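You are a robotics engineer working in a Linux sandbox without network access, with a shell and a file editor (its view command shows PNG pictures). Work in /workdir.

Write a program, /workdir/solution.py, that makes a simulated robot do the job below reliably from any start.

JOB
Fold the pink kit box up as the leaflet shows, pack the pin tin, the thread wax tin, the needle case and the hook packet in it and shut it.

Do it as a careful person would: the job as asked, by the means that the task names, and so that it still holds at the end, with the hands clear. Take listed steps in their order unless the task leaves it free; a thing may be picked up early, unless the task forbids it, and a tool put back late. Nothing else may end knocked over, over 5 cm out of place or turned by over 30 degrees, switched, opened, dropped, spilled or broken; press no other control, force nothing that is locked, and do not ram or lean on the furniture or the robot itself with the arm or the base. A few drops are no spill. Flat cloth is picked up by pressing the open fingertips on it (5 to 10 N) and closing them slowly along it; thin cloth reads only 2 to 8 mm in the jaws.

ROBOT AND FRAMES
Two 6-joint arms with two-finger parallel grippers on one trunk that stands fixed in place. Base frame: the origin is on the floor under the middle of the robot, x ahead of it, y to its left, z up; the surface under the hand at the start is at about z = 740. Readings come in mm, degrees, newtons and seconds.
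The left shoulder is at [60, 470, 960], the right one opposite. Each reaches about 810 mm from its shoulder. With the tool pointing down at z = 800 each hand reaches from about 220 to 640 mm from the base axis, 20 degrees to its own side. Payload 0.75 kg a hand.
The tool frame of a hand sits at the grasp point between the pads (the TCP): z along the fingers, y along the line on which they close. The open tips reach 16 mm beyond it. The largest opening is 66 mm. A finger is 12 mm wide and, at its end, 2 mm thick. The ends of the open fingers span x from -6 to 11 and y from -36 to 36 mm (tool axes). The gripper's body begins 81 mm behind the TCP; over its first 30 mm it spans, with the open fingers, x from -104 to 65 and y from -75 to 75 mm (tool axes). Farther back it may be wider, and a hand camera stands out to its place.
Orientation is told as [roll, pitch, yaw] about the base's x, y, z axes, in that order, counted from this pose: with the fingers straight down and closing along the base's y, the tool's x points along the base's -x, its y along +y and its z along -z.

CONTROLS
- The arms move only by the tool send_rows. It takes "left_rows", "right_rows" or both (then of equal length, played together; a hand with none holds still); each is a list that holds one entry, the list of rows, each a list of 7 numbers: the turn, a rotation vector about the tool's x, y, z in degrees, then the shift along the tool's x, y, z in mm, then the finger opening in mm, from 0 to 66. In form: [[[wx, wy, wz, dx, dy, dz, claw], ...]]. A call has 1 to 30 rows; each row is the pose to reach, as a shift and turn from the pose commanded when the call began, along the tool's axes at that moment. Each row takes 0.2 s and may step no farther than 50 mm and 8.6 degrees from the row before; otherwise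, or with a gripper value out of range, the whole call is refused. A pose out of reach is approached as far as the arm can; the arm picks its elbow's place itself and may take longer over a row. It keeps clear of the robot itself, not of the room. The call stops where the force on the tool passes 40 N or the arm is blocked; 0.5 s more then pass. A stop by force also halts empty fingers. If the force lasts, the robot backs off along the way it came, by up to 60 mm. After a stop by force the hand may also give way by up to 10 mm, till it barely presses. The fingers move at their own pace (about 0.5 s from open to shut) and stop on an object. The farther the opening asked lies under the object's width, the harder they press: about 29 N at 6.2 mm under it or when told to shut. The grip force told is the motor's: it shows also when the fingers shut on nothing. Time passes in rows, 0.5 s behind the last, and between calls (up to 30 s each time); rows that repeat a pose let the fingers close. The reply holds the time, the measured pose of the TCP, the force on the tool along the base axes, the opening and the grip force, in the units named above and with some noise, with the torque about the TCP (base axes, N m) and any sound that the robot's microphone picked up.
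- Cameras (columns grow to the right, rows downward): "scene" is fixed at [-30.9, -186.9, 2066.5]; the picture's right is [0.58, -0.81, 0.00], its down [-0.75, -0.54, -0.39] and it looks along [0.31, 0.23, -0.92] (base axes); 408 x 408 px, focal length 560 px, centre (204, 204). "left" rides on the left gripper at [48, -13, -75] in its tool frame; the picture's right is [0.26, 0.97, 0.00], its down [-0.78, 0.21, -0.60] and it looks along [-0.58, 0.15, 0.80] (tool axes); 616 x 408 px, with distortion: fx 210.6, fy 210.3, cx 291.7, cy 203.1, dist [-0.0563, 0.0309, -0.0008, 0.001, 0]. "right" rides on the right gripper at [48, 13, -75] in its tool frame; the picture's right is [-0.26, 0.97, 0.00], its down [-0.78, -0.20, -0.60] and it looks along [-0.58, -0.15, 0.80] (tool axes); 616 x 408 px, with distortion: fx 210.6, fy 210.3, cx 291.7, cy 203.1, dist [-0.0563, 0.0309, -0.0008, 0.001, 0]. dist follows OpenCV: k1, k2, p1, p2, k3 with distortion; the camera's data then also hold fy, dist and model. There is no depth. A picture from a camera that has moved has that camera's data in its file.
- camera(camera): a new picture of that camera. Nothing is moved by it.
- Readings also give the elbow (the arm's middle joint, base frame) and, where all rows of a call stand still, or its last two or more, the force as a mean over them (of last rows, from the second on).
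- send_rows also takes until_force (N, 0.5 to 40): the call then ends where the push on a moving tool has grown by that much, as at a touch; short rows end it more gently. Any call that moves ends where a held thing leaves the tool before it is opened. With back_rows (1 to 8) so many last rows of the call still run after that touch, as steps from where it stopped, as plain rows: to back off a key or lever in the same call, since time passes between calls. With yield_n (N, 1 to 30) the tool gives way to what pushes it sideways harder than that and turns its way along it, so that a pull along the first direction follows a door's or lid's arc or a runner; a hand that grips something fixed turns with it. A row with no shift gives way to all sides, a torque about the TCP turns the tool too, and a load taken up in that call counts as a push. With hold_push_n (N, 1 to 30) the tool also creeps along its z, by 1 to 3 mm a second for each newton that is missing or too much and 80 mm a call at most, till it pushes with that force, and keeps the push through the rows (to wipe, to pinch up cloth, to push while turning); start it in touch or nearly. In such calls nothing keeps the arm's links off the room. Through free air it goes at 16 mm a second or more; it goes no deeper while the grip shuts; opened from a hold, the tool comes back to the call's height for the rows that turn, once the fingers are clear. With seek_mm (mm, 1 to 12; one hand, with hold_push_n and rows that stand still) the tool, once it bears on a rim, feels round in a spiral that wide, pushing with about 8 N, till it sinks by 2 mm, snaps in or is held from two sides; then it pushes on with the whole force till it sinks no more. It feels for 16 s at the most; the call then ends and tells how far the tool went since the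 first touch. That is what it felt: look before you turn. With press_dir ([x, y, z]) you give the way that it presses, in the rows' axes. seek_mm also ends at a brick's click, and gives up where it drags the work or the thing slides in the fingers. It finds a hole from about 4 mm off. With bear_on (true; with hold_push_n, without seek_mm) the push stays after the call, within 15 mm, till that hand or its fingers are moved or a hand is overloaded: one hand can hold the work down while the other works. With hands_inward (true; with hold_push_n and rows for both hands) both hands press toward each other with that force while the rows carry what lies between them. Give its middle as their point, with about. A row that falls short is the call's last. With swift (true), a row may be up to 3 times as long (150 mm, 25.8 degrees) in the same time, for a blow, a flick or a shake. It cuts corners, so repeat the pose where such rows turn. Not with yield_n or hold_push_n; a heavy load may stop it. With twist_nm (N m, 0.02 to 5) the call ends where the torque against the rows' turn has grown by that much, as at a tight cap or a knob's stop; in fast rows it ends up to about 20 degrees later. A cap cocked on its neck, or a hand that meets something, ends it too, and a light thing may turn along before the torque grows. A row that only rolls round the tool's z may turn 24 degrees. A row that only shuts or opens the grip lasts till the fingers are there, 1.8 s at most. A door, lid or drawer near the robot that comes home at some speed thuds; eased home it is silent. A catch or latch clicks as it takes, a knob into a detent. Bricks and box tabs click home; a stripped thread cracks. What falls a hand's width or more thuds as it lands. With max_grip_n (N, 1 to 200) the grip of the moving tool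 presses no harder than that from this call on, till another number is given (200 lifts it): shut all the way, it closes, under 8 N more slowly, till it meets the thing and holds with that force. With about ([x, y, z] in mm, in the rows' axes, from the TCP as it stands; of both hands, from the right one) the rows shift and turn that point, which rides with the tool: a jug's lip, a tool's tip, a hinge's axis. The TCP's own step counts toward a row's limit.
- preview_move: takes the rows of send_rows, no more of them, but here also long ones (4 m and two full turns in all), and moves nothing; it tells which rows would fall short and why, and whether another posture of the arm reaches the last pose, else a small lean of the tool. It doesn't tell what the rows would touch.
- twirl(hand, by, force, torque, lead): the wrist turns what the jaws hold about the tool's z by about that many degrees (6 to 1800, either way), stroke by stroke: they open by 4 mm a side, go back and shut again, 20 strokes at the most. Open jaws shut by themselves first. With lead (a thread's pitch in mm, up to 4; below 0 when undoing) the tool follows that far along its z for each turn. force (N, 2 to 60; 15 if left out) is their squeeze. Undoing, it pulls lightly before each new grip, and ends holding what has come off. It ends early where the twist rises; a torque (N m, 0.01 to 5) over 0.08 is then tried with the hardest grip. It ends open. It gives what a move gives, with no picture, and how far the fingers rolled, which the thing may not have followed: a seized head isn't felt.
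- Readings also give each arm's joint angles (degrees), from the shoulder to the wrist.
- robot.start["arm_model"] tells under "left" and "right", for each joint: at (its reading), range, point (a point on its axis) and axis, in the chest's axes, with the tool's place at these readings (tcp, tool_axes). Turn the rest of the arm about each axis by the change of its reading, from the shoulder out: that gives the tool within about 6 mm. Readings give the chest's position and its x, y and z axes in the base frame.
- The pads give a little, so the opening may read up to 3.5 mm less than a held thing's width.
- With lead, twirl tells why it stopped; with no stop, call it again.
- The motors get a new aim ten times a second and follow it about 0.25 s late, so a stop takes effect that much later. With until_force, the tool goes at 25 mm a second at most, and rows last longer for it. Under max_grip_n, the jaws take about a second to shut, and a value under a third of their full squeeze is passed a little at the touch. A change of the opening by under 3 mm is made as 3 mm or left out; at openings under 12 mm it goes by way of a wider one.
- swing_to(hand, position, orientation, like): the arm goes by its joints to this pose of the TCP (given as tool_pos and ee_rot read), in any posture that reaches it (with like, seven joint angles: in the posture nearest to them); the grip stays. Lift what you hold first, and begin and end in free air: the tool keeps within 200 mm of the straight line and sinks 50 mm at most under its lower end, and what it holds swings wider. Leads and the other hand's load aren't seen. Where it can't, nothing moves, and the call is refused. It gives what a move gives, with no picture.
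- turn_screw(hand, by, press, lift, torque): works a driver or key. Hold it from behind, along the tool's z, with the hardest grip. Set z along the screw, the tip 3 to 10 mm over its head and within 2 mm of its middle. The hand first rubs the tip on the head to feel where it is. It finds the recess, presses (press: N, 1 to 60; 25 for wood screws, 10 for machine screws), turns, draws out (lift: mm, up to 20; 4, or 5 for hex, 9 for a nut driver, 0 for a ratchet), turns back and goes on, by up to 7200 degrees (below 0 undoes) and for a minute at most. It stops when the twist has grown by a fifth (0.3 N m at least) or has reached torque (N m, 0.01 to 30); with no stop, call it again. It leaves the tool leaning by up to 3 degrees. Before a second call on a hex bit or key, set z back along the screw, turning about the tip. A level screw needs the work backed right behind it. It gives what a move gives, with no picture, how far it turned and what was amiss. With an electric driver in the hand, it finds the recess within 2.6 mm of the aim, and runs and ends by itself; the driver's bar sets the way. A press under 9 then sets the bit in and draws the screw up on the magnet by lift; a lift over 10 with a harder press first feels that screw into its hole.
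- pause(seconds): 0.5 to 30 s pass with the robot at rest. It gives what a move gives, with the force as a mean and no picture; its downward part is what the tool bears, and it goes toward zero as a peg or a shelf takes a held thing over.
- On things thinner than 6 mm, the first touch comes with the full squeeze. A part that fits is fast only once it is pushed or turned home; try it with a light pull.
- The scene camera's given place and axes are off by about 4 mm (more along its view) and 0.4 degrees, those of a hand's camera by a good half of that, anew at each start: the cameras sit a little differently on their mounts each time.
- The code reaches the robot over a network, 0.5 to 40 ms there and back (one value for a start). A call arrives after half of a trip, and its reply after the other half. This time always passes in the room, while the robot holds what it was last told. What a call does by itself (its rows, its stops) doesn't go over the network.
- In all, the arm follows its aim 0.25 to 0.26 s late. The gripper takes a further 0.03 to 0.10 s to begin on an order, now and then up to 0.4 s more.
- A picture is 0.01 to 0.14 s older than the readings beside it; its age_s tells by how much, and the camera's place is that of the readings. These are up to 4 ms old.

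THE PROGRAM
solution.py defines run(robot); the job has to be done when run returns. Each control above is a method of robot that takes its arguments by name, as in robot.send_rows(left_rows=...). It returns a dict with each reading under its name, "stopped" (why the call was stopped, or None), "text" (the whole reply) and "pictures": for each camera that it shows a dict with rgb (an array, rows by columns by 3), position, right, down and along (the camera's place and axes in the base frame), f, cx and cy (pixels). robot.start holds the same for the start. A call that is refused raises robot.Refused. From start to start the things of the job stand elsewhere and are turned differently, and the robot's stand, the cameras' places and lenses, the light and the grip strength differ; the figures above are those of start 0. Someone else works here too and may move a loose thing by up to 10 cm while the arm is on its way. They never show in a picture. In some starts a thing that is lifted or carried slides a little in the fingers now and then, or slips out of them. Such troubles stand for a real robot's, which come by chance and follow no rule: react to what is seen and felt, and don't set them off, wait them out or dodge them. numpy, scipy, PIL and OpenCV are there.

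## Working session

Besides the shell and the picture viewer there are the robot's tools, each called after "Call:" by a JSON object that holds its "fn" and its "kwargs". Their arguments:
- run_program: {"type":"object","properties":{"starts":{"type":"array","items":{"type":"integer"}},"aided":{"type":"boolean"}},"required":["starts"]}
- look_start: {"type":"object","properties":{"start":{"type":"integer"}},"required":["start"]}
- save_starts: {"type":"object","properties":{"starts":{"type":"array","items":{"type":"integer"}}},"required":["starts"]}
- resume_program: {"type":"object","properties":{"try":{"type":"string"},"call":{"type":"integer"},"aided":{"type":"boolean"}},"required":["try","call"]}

Start 0 reads:
time_s: 0.0
left_tool_pos: [325.9, 262.9, 1091.8]
left_ee_rot: [0.3, 0.5, -0.1]
left_contact_force: [-0.5, 0.8, 0.2]
left_moment: [-0.08, -0.03, 0.0]
left_gripper_width: 66.0
left_grip_force: 0.1
left_joint angles: [37.9, -3.6, 0.0, 88.2, 0.1, 96.0, 37.7]
left_elbow: [91.9, 445.2, 1263.0]
right_tool_pos: [287.3, -42.7, 1068.7]
right_ee_rot: [-0.8, 0.3, 0.0]
right_contact_force: [-0.5, -0.4, -0.4]
right_moment: [-0.01, -0.03, -0.01]
right_gripper_width: 66.0
right_grip_force: 0.1
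right_joint angles: [62.0, 28.7, 0.0, 47.1, -0.1, 105.1, 61.9]
right_elbow: [152.1, -297.1, 1194.9]
chest position: [0.0, 0.0, 960.0]
chest axes: [[1.0, 0.0, 0.0], [0.0, 1.0, 0.0], [0.0, 0.0, 1.0]]
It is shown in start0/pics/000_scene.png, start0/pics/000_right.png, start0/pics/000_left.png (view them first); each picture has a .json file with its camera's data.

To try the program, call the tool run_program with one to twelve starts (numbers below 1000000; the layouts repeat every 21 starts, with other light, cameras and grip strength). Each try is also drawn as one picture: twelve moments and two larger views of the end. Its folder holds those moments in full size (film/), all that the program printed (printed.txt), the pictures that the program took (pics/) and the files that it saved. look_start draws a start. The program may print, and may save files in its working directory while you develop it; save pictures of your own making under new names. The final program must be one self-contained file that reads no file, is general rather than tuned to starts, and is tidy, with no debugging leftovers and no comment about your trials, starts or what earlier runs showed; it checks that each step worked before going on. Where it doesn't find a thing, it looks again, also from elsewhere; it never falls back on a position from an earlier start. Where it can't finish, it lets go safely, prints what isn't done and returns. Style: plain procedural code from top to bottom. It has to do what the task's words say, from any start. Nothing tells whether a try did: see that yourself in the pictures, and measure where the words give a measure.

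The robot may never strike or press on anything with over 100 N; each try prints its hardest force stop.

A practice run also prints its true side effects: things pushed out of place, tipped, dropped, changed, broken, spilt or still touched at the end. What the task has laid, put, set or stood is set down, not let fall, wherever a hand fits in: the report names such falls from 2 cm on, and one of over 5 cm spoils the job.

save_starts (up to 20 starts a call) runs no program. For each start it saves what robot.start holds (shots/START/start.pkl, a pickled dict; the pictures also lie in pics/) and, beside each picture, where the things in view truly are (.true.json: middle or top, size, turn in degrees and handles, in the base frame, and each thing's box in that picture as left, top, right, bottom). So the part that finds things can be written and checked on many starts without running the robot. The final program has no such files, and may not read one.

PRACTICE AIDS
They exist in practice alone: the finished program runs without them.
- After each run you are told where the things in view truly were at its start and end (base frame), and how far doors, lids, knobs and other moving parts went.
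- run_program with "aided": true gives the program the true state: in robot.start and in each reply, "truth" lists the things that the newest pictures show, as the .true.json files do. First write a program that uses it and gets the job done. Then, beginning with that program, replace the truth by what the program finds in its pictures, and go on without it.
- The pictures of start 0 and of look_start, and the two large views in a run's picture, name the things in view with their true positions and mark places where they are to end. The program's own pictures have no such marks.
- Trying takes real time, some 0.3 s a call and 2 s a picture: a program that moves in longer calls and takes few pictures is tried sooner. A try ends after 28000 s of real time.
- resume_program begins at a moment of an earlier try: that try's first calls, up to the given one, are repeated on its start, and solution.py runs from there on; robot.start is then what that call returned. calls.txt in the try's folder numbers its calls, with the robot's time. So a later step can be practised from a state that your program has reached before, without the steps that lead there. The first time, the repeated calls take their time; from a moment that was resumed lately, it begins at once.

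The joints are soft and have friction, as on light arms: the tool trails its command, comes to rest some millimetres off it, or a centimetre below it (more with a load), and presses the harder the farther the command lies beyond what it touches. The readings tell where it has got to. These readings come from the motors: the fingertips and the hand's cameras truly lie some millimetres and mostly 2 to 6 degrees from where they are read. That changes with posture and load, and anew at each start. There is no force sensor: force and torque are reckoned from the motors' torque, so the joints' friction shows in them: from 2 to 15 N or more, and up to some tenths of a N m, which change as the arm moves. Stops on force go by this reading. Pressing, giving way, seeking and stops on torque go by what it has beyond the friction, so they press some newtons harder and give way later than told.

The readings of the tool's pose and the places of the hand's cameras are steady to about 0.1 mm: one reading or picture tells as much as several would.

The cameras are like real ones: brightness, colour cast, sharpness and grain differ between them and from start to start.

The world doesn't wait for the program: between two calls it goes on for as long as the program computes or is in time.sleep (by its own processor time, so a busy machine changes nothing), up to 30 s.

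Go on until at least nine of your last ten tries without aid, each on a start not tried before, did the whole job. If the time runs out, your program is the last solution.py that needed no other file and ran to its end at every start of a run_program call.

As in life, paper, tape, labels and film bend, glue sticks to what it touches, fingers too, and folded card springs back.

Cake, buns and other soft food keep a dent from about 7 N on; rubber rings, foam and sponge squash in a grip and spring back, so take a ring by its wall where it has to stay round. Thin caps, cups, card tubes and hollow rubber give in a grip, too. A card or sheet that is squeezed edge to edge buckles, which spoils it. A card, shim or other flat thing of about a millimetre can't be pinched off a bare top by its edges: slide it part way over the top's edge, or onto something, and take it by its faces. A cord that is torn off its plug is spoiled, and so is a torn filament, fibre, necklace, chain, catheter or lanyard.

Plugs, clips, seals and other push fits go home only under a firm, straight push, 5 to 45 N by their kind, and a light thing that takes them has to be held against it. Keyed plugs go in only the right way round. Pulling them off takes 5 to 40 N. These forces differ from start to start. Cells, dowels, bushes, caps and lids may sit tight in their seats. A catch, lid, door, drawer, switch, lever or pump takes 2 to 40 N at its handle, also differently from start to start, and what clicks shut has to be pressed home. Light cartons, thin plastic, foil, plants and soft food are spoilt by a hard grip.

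```bash
cd /workdir; ls -laR . | head -50; for f in start0/pics/*.json; do echo $f; cat $f; echo; done; nproc; free -g; python3 -V; pip list 2>/dev/null
```

```text
.:
total 16
drwxr-xr-x  4 agent agent 4096 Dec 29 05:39 .
drwxr-xr-x 22 root  root  4096 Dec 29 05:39 ..
drwxr-xr-x  2 agent agent 4096 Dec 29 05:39 pics
drwxr-xr-x  3 agent agent 4096 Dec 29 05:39 start0

./pics:
total 8
drwxr-xr-x 2 agent agent 4096 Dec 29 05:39 .
drwxr-xr-x 4 agent agent 4096 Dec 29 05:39 ..

./start0:
total 12
drwxr-xr-x 3 agent agent 4096 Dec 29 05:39 .
drwxr-xr-x 4 agent agent 4096 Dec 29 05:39 ..
drwxr-xr-x 2 agent agent 4096 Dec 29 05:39 pics

./start0/pics:
total 1100
drwxr-xr-x 2 agent agent   4096 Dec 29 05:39 .
drwxr-xr-x 3 agent agent   4096 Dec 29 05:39 ..
-rw-r--r-- 1 agent agent    274 Jan  1  1970 000_left.json
-rw-r--r-- 1 agent agent 389874 Jan  1  1970 000_left.png
-rw-r--r-- 1 agent agent    274 Jan  1  1970 000_right.json
-rw-r--r-- 1 agent agent 408791 Jan  1  1970 000_right.png
-rw-r--r-- 1 agent agent    197 Jan  1  1970 000_scene.json
-rw-r--r-- 1 agent agent 300831 Jan  1  1970 000_scene.png
start0/pics/000_left.json
{"position": [279.1, 249.8, 1166.3], "right": [-0.2543, 0.9671, 0.0075], "down": [0.7801, 0.2005, 0.5926], "along": [0.5715, 0.1565, -0.8055], "f": 210.6, "cx": 291.7, "cy": 203.1, "fy": 210.3, "dist": [-0.0563, 0.0309, -0.0008, 0.001, 0], "model": "radial", "age_s": 0.047}
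start0/pics/000_right.json
{"position": [238.9, -29.2, 1144.1], "right": [0.255, 0.9668, -0.0136], "down": [0.7776, -0.1967, 0.5972], "along": [0.5747, -0.1629, -0.802], "f": 210.6, "cx": 291.7, "cy": 203.1, "fy": 210.3, "dist": [-0.0563, 0.0309, -0.0008, 0.001, 0], "model": "radial", "age_s": 0.046}
start0/pics/000_scene.json
{"position": [-30.9, -186.9, 2066.5], "right": [0.5827, -0.8127, 0.0], "down": [-0.7495, -0.5373, -0.3867], "along": [0.3143, 0.2253, -0.9222], "f": 560.5, "cx": 204.0, "cy": 204.0, "age_s": 0.038}
2
               total        used        free      shared  buff/cache   available
Mem:               3           0           3           0           0           3
Swap:              0           0           0
Python 3.13.15
```

View /workdir/start0/pics/000_scene.png

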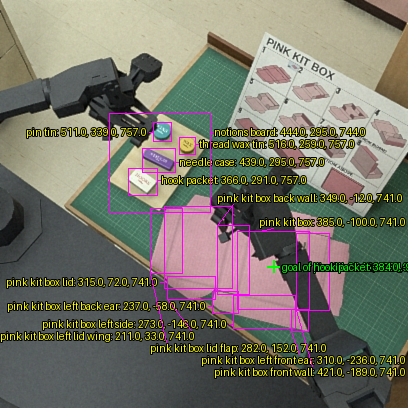

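View /workdir/start0/pics/000_right.png

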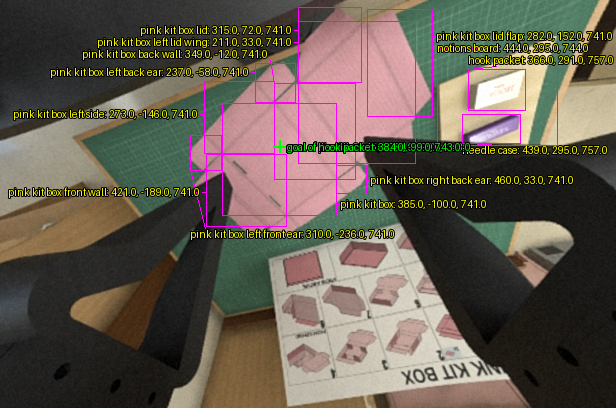

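View /workdir/start0/pics/000_left.png

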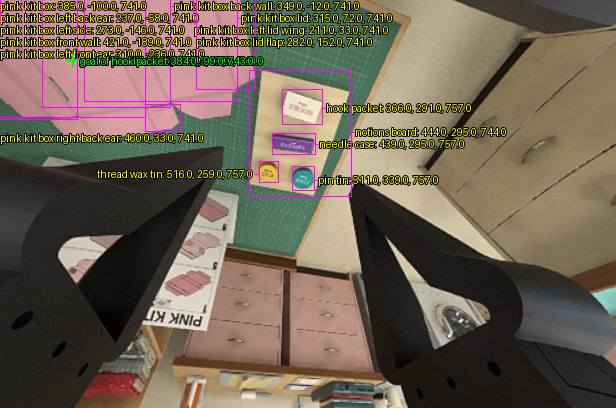

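Call:
{"fn": "save_starts", "kwargs": {"starts": [0,1,2,3,4,5,6,7,8,9,10,11,12,13,14,15,16,17,18,19]}}

```text
shots/0: start.pkl, pics/000_scene.true.json, pics/000_right.true.json, pics/000_left.true.json
shots/1: start.pkl, pics/000_scene.true.json, pics/000_right.true.json, pics/000_left.true.json
shots/2: start.pkl, pics/000_scene.true.json, pics/000_right.true.json, pics/000_left.true.json
shots/3: start.pkl, pics/000_scene.true.json, pics/000_right.true.json, pics/000_left.true.json
shots/4: start.pkl, pics/000_scene.true.json, pics/000_right.true.json, pics/000_left.true.json
shots/5: start.pkl, pics/000_scene.true.json, pics/000_right.true.json, pics/000_left.true.json
shots/6: start.pkl, pics/000_scene.true.json, pics/000_right.true.json, pics/000_left.true.json
shots/7: start.pkl, pics/000_scene.true.json, pics/000_right.true.json, pics/000_left.true.json
shots/8: start.pkl, pics/000_scene.true.json, pics/000_right.true.json, pics/000_left.true.json
shots/9: start.pkl, pics/000_scene.true.json, pics/000_right.true.json, pics/000_left.true.json
shots/10: start.pkl, pics/000_scene.true.json, pics/000_right.true.json, pics/000_left.true.json
shots/11: start.pkl, pics/000_scene.true.json, pics/000_right.true.json, pics/000_left.true.json
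shots/12: start.pkl, pics/000_scene.true.json, pics/000_right.true.json, pics/000_left.true.json
shots/13: start.pkl, pics/000_scene.true.json, pics/000_right.true.json, pics/000_left.true.json
shots/14: start.pkl, pics/000_scene.true.json, pics/000_right.true.json, pics/000_left.true.json
shots/15: start.pkl, pics/000_scene.true.json, pics/000_right.true.json, pics/000_left.true.json
shots/16: start.pkl, pics/000_scene.true.json, pics/000_right.true.json, pics/000_left.true.json
shots/17: start.pkl, pics/000_scene.true.json, pics/000_right.true.json, pics/000_left.true.json
shots/18: start.pkl, pics/000_scene.true.json, pics/000_right.true.json, pics/000_left.true.json
shots/19: start.pkl, pics/000_scene.true.json, pics/000_right.true.json, pics/000_left.true.json
```

```bash
cd /workdir; ls -R shots | head -40; cat shots/0/pics/*scene.true.json; python3 -c "
import numpy, scipy, cv2, PIL; print(numpy.__version__, scipy.__version__, cv2.__version__, PIL.__version__)"; python3 -c "import matplotlib" ; python3 -c "import mujoco"
```

```text
shots:
0
1
10
11
12
13
14
15
16
17
18
19
2
3
4
5
6
7
8
9

shots/0:
pics
start.pkl

shots/0/pics:
000_left.json
000_left.png
000_left.true.json
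000_right.json
000_right.png
000_right.true.json
000_scene.json
000_scene.png
000_scene.true.json

shots/1:
pics
start.pkl
{"time_s": 0.0, "things": [{"name": "pink kit box", "centre": [385.0, -100.0, 741.0], "size": [193.0, 143.0, 3.0], "yaw": 22.0, "tilt": 0, "foot_top_z": [740.0, 743.0], "box": [237, 231, 309, 309]}, {"name": "pin tin", "centre": [511.0, 339.0, 757.0], "size": [50.0, 49.0, 18.0], "yaw": -87.0, "tilt": 0, "foot_top_z": [748.0, 766.0], "box": [153, 122, 171, 141]}, {"name": "pink kit box inside", "top": [384.0, -99.0, 743.0], "size": [166.0, 106.0], "yaw": 22.0}, {"name": "thread wax tin", "centre": [516.0, 259.0, 757.0], "size": [44.0, 43.0, 18.0], "yaw": -87.0, "tilt": 0, "foot_top_z": [748.0, 766.0], "box": [179, 137, 195, 154]}, {"name": "needle case", "centre": [439.0, 295.0, 757.0], "size": [85.0, 28.0, 18.0], "yaw": -83.0, "tilt": 0, "foot_top_z": [748.0, 766.0], "box": [142, 148, 175, 172]}, {"name": "hook packet", "centre": [366.0, 291.0, 757.0], "size": [65.0, 40.0, 18.0], "yaw": -92.0, "tilt": 0, "foot_top_z": [748.0, 766.0], "box": [128, 168, 157, 195]}, {"name": "pink kit box left back ear", "centre": [237.0, -58.0, 741.0], "handles": [[239.0, -35.0, 741.0]], "moves": "turns", "axis": [0.93, 0.38, 0.0], "pivot": [247.0, -83.0, 741.0], "now": 0.0, "shut_open": [90.0, 0.0], "box": [212, 291, 238, 313]}, {"name": "pink kit box back wall", "centre": [349.0, -12.0, 741.0], "moves": "turns", "axis": [0.93, 0.38, 0.0], "pivot": [358.0, -34.0, 741.0], "now": -0.0, "shut_open": [90.0, 0.0], "box": [217, 225, 249, 294]}, {"name": "pink kit box left side", "centre": [273.0, -146.0, 741.0], "moves": "turns", "axis": [-0.38, 0.93, 0.0], "pivot": [295.0, -137.0, 741.0], "now": 0.0, "shut_open": [90.0, 0.0], "box": [233, 295, 295, 328]}, {"name": "pink kit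 box left lid wing", "centre": [211.0, 33.0, 741.0], "handles": [[194.0, 38.0, 741.0]], "moves": "turns", "axis": [-0.38, 0.93, 0.0], "pivot": [229.0, 37.0, 741.0], "now": 0.0, "shut_open": [90.0, 0.0], "box": [167, 276, 215, 299]}, {"name": "pink kit box lid", "centre": [315.0, 72.0, 741.0], "moves": "turns", "axis": [0.93, 0.38, 0.0], "pivot": [340.0, 10.0, 741.0], "now": 0.0, "shut_open": [90.0, 0.0], "box": [164, 206, 232, 288]}, {"name": "notions board", "centre": [444.0, 295.0, 744.0], "size": [160.0, 240.0, 8.0], "yaw": -87.0, "tilt": 0, "foot_top_z": [740.0, 748.0], "box": [109, 113, 210, 212]}, {"name": "pink kit box lid flap", "centre": [282.0, 152.0, 741.0], "handles": [[277.0, 163.0, 741.0]], "moves": "turns", "axis": [0.93, 0.38, 0.0], "pivot": [290.0, 134.0, 741.0], "now": 0.0, "shut_open": [90.0, 0.0], "box": [150, 208, 182, 273]}, {"name": "pink kit box left front ear", "centre": [310.0, -236.0, 741.0], "handles": [[328.0, -254.0, 741.0]], "moves": "turns", "axis": [-0.93, -0.38, 0.0], "pivot": [298.0, -209.0, 741.0], "now": -0.0, "shut_open": [90.0, 0.0], "box": [291, 309, 308, 331]}, {"name": "pink kit box right back ear", "centre": [460.0, 33.0, 741.0], "handles": [[449.0, 51.0, 741.0]], "moves": "turns", "axis": [0.93, 0.38, 0.0], "pivot": [471.0, 9.0, 741.0], "now": 0.0, "shut_open": [90.0, 0.0]}, {"name": "pink kit box front wall", "centre": [421.0, -189.0, 741.0], "moves": "turns", "axis": [-0.93, -0.38, 0.0], "pivot": [412.0, -167.0, 741.0], "now": -0.0, "shut_open": [90.0, 0.0], "box": [296, 233, 329, 310]}]}2.3.5 1.16.1 4.12.0 12.3.0Traceback (most recent call last):
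  File "<string>", line 1, in <module>
    import matplotlib
ModuleNotFoundError: No module named 'matplotlib'
```

```bash
cd /workdir; python3 - <<'E'
import json,pickle
s=pickle.load(open('shots/0/start.pkl','rb'))
for k,v in s.items():
    if k=='pictures':
        for c,p in v.items(): print(c,{a:(b.shape if hasattr(b,'shape') and a=='rgb' else b) for a,b in p.items()})
    else: print(k,repr(v))
for i in range(20):
    T={}
    for c in ['scene','left','right']:
        for t in json.load(open(f'shots/{i}/pics/000_{c}.true.json'))['things']: T[t['name']]=t
    print(i)
    for n,t in T.items():
        if 'size' in t: print('   ',n,t.get('centre',t.get('top')),t['size'],t['yaw'])
E
```

```text
stopped None
text 'time_s: 0.0\nleft_tool_pos: [325.9, 262.9, 1091.8]\nleft_ee_rot: [0.3, 0.5, -0.1]\nleft_contact_force: [-0.5, 0.8, 0.2]\nleft_moment: [-0.08, -0.03, 0.0]\nleft_gripper_width: 66.0\nleft_grip_force: 0.1\nleft_joint angles: [37.9, -3.6, 0.0, 88.2, 0.1, 96.0, 37.7]\nleft_elbow: [91.9, 445.2, 1263.0]\nright_tool_pos: [287.3, -42.7, 1068.7]\nright_ee_rot: [-0.8, 0.3, 0.0]\nright_contact_force: [-0.5, -0.4, -0.4]\nright_moment: [-0.01, -0.03, -0.01]\nright_gripper_width: 66.0\nright_grip_force: 0.1\nright_joint angles: [62.0, 28.7, 0.0, 47.1, -0.1, 105.1, 61.9]\nright_elbow: [152.1, -297.1, 1194.9]\nchest position: [0.0, 0.0, 960.0]\nchest axes: [[1.0, 0.0, 0.0], [0.0, 1.0, 0.0], [0.0, 0.0, 1.0]]'
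time_s 0.0
left_tool_pos [325.9, 262.9, 1091.8]
left_ee_rot [0.3, 0.5, -0.1]
left_contact_force [-0.5, 0.8, 0.2]
left_moment [-0.08, -0.03, 0.0]
left_gripper_width 66.0
left_grip_force 0.1
left_joint angles [37.9, -3.6, 0.0, 88.2, 0.1, 96.0, 37.7]
left_elbow [91.9, 445.2, 1263.0]
right_tool_pos [287.3, -42.7, 1068.7]
right_ee_rot [-0.8, 0.3, 0.0]
right_contact_force [-0.5, -0.4, -0.4]
right_moment [-0.01, -0.03, -0.01]
right_gripper_width 66.0
right_grip_force 0.1
right_joint angles [62.0, 28.7, 0.0, 47.1, -0.1, 105.1, 61.9]
right_elbow [152.1, -297.1, 1194.9]
chest position [0.0, 0.0, 960.0]
chest axes [[1.0, 0.0, 0.0], [0.0, 1.0, 0.0], [0.0, 0.0, 1.0]]
scene {'position': array([ -30.9, -186.9, 2066.5]), 'right': array([ 0.5827, -0.8127,  0.    ]), 'down': array([-0.7495, -0.5373, -0.3867]), 'along': array([ 0.3143,  0.2253, -0.9222]), 'f': 560.5, 'cx': 204.0, 'cy': 204.0, 'age_s': 0.038, 'rgb': (408, 408, 3)}
right {'position': array([ 238.9,  -29.2, 1144.1]), 'right': array([ 0.255 ,  0.9668, -0.0136]), 'down': array([ 0.7776, -0.1967,  0.5972]), 'along': array([ 0.5747, -0.1629, -0.802 ]), 'f': 210.6, 'cx': 291.7, 'cy': 203.1, 'fy': 210.3, 'dist': array([-0.0563,  0.0309, -0.0008,  0.001 ,  0.    ]), 'model': 'radial', 'age_s': 0.046, 'rgb': (408, 616, 3)}
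left {'position': array([ 279.1,  249.8, 1166.3]), 'right': array([-0.2543,  0.9671,  0.0075]), 'down': array([0.7801, 0.2005, 0.5926]), 'along': array([ 0.5715,  0.1565, -0.8055]), 'f': 210.6, 'cx': 291.7, 'cy': 203.1, 'fy': 210.3, 'dist': array([-0.0563,  0.0309, -0.0008,  0.001 ,  0.    ]), 'model': 'radial', 'age_s': 0.047, 'rgb': (408, 616, 3)}
arm_model {'left': {'at': [37.86, -3.64, 0.0, 88.18, 0.1, 96.05, 37.73], 'range': [[-175.0, 175.0], [-104.0, 70.0], [0.0, 0.0], [2.0, 178.0], [-175.0, 175.0], [-105.0, 126.0], [-175.0, 175.0]], 'point': [[60.0, 470.0, -48.0], [60.0, 470.0, 0.0], [60.0, 470.0, 0.0], [91.9, 445.2, 303.2], [249.1, 323.0, 322.2], [327.7, 261.9, 331.7], [326.7, 262.4, 227.0]], 'axis': [[0.0, 0.0, -1.0], [0.6137, 0.7895, 0.0], [0.0, 0.0, 0.0], [0.6137, 0.7895, 0.0], [-0.7859, 0.6109, -0.0951], [0.6138, 0.7894, -0.0017], [0.0092, -0.0049, 0.9999]], 'slides': [False, False, False, False, False, False, False], 'tcp': [325.9, 262.9, 132.0], 'tool_axes': [[-1.0, 0.0016, 0.0084], [0.0016, 1.0, 0.0049], [-0.0084, 0.0049, -1.0]]}, 'right': {'at': [62.04, 28.67, 0.0, 47.08, -0.12, 105.11, 61.92], 'range': [[-175.0, 175.0], [-104.0, 70.0], [0.0, 0.0], [2.0, 178.0], [-175.0, 175.0], [-105.0, 126.0], [-175.0, 175.0]], 'point': [[60.0, -470.0, -48.1], [60.0, -470.0, 0.0], [60.0, -470.0, 0.0], [152.0, -296.7, 234.7], [242.8, -125.5, 283.9], [288.3, -39.9, 308.5], [287.7, -41.4, 203.8]], 'axis': [[0.0, 0.0, 1.0], [-0.8833, 0.4688, 0.0], [0.0, 0.0, 0.0], [-0.8833, 0.4688, 0.0], [0.4544, 0.8561, 0.2462], [-0.883, 0.4693, -0.0021], [-0.0052, -0.0142, -0.9999]], 'slides': [False, False, False, False, False, False, False], 'tcp': [287.3, -42.7, 108.8], 'tool_axes': [[-1.0, -0.0009, 0.0044], [-0.0009, 0.9999, -0.0141], [-0.0044, -0.0142, -0.9999]]}}
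0
    pink kit box [385.0, -100.0, 741.0] [193.0, 143.0, 3.0] 22.0
    pin tin [511.0, 339.0, 757.0] [50.0, 49.0, 18.0] -87.0
    pink kit box inside [384.0, -99.0, 743.0] [166.0, 106.0] 22.0
    thread wax tin [516.0, 259.0, 757.0] [44.0, 43.0, 18.0] -87.0
    needle case [439.0, 295.0, 757.0] [85.0, 28.0, 18.0] -83.0
    hook packet [366.0, 291.0, 757.0] [65.0, 40.0, 18.0] -92.0
    notions board [444.0, 295.0, 744.0] [160.0, 240.0, 8.0] -87.0
1
    pink kit box [359.0, -128.0, 741.0] [193.0, 143.0, 3.0] 3.0
    pin tin [521.0, 308.0, 757.0] [50.0, 49.0, 18.0] -95.0
    pink kit box inside [359.0, -126.0, 743.0] [166.0, 106.0] 3.0
    thread wax tin [514.0, 228.0, 757.0] [44.0, 43.0, 18.0] -95.0
    needle case [443.0, 274.0, 757.0] [85.0, 28.0, 18.0] -91.0
    hook packet [370.0, 281.0, 757.0] [65.0, 40.0, 18.0] -100.0
2
    pink kit box [396.0, -115.0, 741.0] [193.0, 143.0, 3.0] -163.0
    pin tin [516.0, 344.0, 757.0] [50.0, 49.0, 18.0] -71.0
    pink kit box inside [397.0, -116.0, 743.0] [166.0, 106.0] -163.0
    thread wax tin [542.0, 268.0, 757.0] [44.0, 43.0, 18.0] -71.0
    needle case [458.0, 282.0, 757.0] [85.0, 28.0, 18.0] -67.0
    hook packet [389.0, 258.0, 757.0] [65.0, 40.0, 18.0] -76.0
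    notions board [462.0, 283.0, 744.0] [160.0, 240.0, 8.0] -71.0
3
    pink kit box [457.0, -120.0, 741.0] [193.0, 143.0, 3.0] -1.0
    pin tin [508.0, 326.0, 757.0] [50.0, 49.0, 18.0] -84.0
    pink kit box inside [457.0, -118.0, 743.0] [166.0, 106.0] -1.0
    thread wax tin [516.0, 247.0, 757.0] [44.0, 43.0, 18.0] -84.0
    needle case [437.0, 279.0, 757.0] [85.0, 28.0, 18.0] -80.0
    hook packet [365.0, 271.0, 757.0] [65.0, 40.0, 18.0] -89.0
    notions board [442.0, 279.0, 744.0] [160.0, 240.0, 8.0] -84.0
4
    pink kit box [392.0, -108.0, 741.0] [193.0, 143.0, 3.0] -177.0
    pin tin [544.0, 319.0, 757.0] [50.0, 49.0, 18.0] -87.0
    pink kit box inside [392.0, -109.0, 743.0] [166.0, 106.0] -177.0
    thread wax tin [548.0, 239.0, 757.0] [44.0, 43.0, 18.0] -87.0
    needle case [471.0, 275.0, 757.0] [85.0, 28.0, 18.0] -83.0
    hook packet [398.0, 271.0, 757.0] [65.0, 40.0, 18.0] -92.0
    notions board [476.0, 275.0, 744.0] [160.0, 240.0, 8.0] -87.0
5
    pink kit box [356.0, -58.0, 741.0] [193.0, 143.0, 3.0] 23.0
    pin tin [505.0, 376.0, 757.0] [50.0, 49.0, 18.0] -86.0
    pink kit box inside [355.0, -56.0, 743.0] [166.0, 106.0] 23.0
    thread wax tin [511.0, 296.0, 757.0] [44.0, 43.0, 18.0] -86.0
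    needle case [434.0, 330.0, 757.0] [85.0, 28.0, 18.0] -82.0
    hook packet [361.0, 325.0, 757.0] [65.0, 40.0, 18.0] -91.0
6
    pink kit box [346.0, -118.0, 741.0] [193.0, 143.0, 3.0] 162.0
    pin tin [533.0, 315.0, 757.0] [50.0, 49.0, 18.0] -92.0
    pink kit box inside [346.0, -120.0, 743.0] [166.0, 106.0] 162.0
    thread wax tin [531.0, 235.0, 757.0] [44.0, 43.0, 18.0] -92.0
    needle case [457.0, 277.0, 757.0] [85.0, 28.0, 18.0] -88.0
    hook packet [384.0, 279.0, 757.0] [65.0, 40.0, 18.0] -97.0
7
    pink kit box [377.0, -102.0, 741.0] [193.0, 143.0, 3.0] 12.0
    pin tin [528.0, 326.0, 757.0] [50.0, 49.0, 18.0] -95.0
    pink kit box inside [377.0, -100.0, 743.0] [166.0, 106.0] 12.0
    thread wax tin [520.0, 246.0, 757.0] [44.0, 43.0, 18.0] -95.0
    needle case [449.0, 293.0, 757.0] [85.0, 28.0, 18.0] -91.0
    hook packet [377.0, 299.0, 757.0] [65.0, 40.0, 18.0] -100.0
    notions board [454.0, 292.0, 744.0] [160.0, 240.0, 8.0] -95.0
8
    pink kit box [436.0, -94.0, 741.0] [193.0, 143.0, 3.0] -12.0
    pin tin [511.0, 331.0, 757.0] [50.0, 49.0, 18.0] -89.0
    pink kit box inside [437.0, -92.0, 743.0] [166.0, 106.0] -12.0
    thread wax tin [513.0, 251.0, 757.0] [44.0, 43.0, 18.0] -89.0
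    needle case [437.0, 289.0, 757.0] [85.0, 28.0, 18.0] -85.0
    hook packet [364.0, 287.0, 757.0] [65.0, 40.0, 18.0] -94.0
    notions board [442.0, 289.0, 744.0] [160.0, 240.0, 8.0] -89.0
9
    pink kit box [448.0, -71.0, 741.0] [193.0, 143.0, 3.0] 0.0
    pin tin [528.0, 374.0, 757.0] [50.0, 49.0, 18.0] -88.0
    pink kit box inside [448.0, -69.0, 743.0] [166.0, 106.0] 0.0
    thread wax tin [532.0, 294.0, 757.0] [44.0, 43.0, 18.0] -88.0
    needle case [455.0, 331.0, 757.0] [85.0, 28.0, 18.0] -84.0
    hook packet [382.0, 328.0, 757.0] [65.0, 40.0, 18.0] -93.0
    notions board [460.0, 331.0, 744.0] [160.0, 240.0, 8.0] -88.0
10
    pink kit box [377.0, -125.0, 741.0] [193.0, 143.0, 3.0] -6.0
    pin tin [533.0, 330.0, 757.0] [50.0, 49.0, 18.0] -84.0
    pink kit box inside [377.0, -123.0, 743.0] [166.0, 106.0] -6.0
    thread wax tin [542.0, 251.0, 757.0] [44.0, 43.0, 18.0] -84.0
    needle case [463.0, 282.0, 757.0] [85.0, 28.0, 18.0] -80.0
    hook packet [391.0, 274.0, 757.0] [65.0, 40.0, 18.0] -89.0
11
    pink kit box [360.0, -65.0, 741.0] [193.0, 143.0, 3.0] 30.0
    pin tin [544.0, 311.0, 757.0] [50.0, 49.0, 18.0] -94.0
    pink kit box inside [359.0, -63.0, 743.0] [166.0, 106.0] 30.0
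    thread wax tin [539.0, 232.0, 757.0] [44.0, 43.0, 18.0] -94.0
    needle case [467.0, 277.0, 757.0] [85.0, 28.0, 18.0] -90.0
    hook packet [394.0, 282.0, 757.0] [65.0, 40.0, 18.0] -99.0
12
    pink kit box [364.0, -96.0, 741.0] [193.0, 143.0, 3.0] 25.0
    pin tin [531.0, 312.0, 757.0] [50.0, 49.0, 18.0] -103.0
    pink kit box inside [363.0, -95.0, 743.0] [166.0, 106.0] 25.0
    thread wax tin [514.0, 234.0, 757.0] [44.0, 43.0, 18.0] -103.0
    needle case [449.0, 289.0, 757.0] [85.0, 28.0, 18.0] -99.0
    hook packet [378.0, 305.0, 757.0] [65.0, 40.0, 18.0] -108.0
13
    pink kit box [432.0, -75.0, 741.0] [193.0, 143.0, 3.0] 12.0
    pin tin [533.0, 375.0, 757.0] [50.0, 49.0, 18.0] -85.0
    pink kit box inside [432.0, -73.0, 743.0] [166.0, 106.0] 12.0
    thread wax tin [540.0, 296.0, 757.0] [44.0, 43.0, 18.0] -85.0
    needle case [462.0, 328.0, 757.0] [85.0, 28.0, 18.0] -81.0
    hook packet [389.0, 322.0, 757.0] [65.0, 40.0, 18.0] -90.0
    notions board [467.0, 329.0, 744.0] [160.0, 240.0, 8.0] -85.0
14
    pink kit box [401.0, -65.0, 741.0] [193.0, 143.0, 3.0] -165.0
    pin tin [528.0, 294.0, 757.0] [50.0, 49.0, 18.0] -94.0
    pink kit box inside [401.0, -67.0, 743.0] [166.0, 106.0] -165.0
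    thread wax tin [523.0, 214.0, 757.0] [44.0, 43.0, 18.0] -94.0
    needle case [451.0, 259.0, 757.0] [85.0, 28.0, 18.0] -90.0
    hook packet [378.0, 263.0, 757.0] [65.0, 40.0, 18.0] -99.0
15
    pink kit box [354.0, -61.0, 741.0] [193.0, 143.0, 3.0] 23.0
    pin tin [535.0, 327.0, 757.0] [50.0, 49.0, 18.0] -89.0
    pink kit box inside [354.0, -59.0, 743.0] [166.0, 106.0] 23.0
    thread wax tin [536.0, 247.0, 757.0] [44.0, 43.0, 18.0] -89.0
    needle case [461.0, 286.0, 757.0] [85.0, 28.0, 18.0] -85.0
    hook packet [388.0, 285.0, 757.0] [65.0, 40.0, 18.0] -94.0
16
    pink kit box [392.0, -114.0, 741.0] [193.0, 143.0, 3.0] 10.0
    pin tin [516.0, 343.0, 757.0] [50.0, 49.0, 18.0] -76.0
    pink kit box inside [392.0, -112.0, 743.0] [166.0, 106.0] 10.0
    thread wax tin [536.0, 265.0, 757.0] [44.0, 43.0, 18.0] -76.0
    needle case [453.0, 285.0, 757.0] [85.0, 28.0, 18.0] -72.0
    hook packet [383.0, 267.0, 757.0] [65.0, 40.0, 18.0] -81.0
    notions board [458.0, 287.0, 744.0] [160.0, 240.0, 8.0] -76.0
17
    pink kit box [455.0, -78.0, 741.0] [193.0, 143.0, 3.0] 5.0
    pin tin [507.0, 344.0, 757.0] [50.0, 49.0, 18.0] -90.0
    pink kit box inside [455.0, -76.0, 743.0] [166.0, 106.0] 5.0
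    thread wax tin [507.0, 264.0, 757.0] [44.0, 43.0, 18.0] -90.0
    needle case [432.0, 305.0, 757.0] [85.0, 28.0, 18.0] -86.0
    hook packet [359.0, 305.0, 757.0] [65.0, 40.0, 18.0] -95.0
18
    pink kit box [368.0, -98.0, 741.0] [193.0, 143.0, 3.0] -7.0
    pin tin [534.0, 331.0, 757.0] [50.0, 49.0, 18.0] -92.0
    pink kit box inside [368.0, -96.0, 743.0] [166.0, 106.0] -7.0
    thread wax tin [531.0, 251.0, 757.0] [44.0, 43.0, 18.0] -92.0
    needle case [458.0, 293.0, 757.0] [85.0, 28.0, 18.0] -88.0
    hook packet [385.0, 295.0, 757.0] [65.0, 40.0, 18.0] -97.0
19
    pink kit box [340.0, -52.0, 741.0] [193.0, 143.0, 3.0] 26.0
    pin tin [504.0, 346.0, 757.0] [50.0, 49.0, 18.0] -90.0
    pink kit box inside [340.0, -50.0, 743.0] [166.0, 106.0] 26.0
    thread wax tin [505.0, 266.0, 757.0] [44.0, 43.0, 18.0] -90.0
    needle case [429.0, 306.0, 757.0] [85.0, 28.0, 18.0] -86.0
    hook packet [356.0, 306.0, 757.0] [65.0, 40.0, 18.0] -95.0
```

```bash
cd /workdir; mkdir -p view; python3 - <<'E'
import cv2, numpy as np
ims=[cv2.imread(f'shots/{i}/pics/000_scene.png') for i in range(20)]
rows=[np.hstack(ims[i*4:i*4+4]) for i in range(5)]
cv2.imwrite('view/scenes_a.png',np.vstack(rows[:3]))
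cv2.imwrite('view/scenes_b.png',np.vstack(rows[3:]))
cv2.imwrite('view/r0.png',cv2.resize(cv2.imread('shots/0/pics/000_right.png'),None,fx=2.5,fy=2.5,interpolation=cv2.INTER_CUBIC))
cv2.imwrite('view/s0.png',cv2.resize(cv2.imread('shots/0/pics/000_scene.png'),None,fx=3,fy=3,interpolation=cv2.INTER_CUBIC))
E
```

```text
(no output)
```

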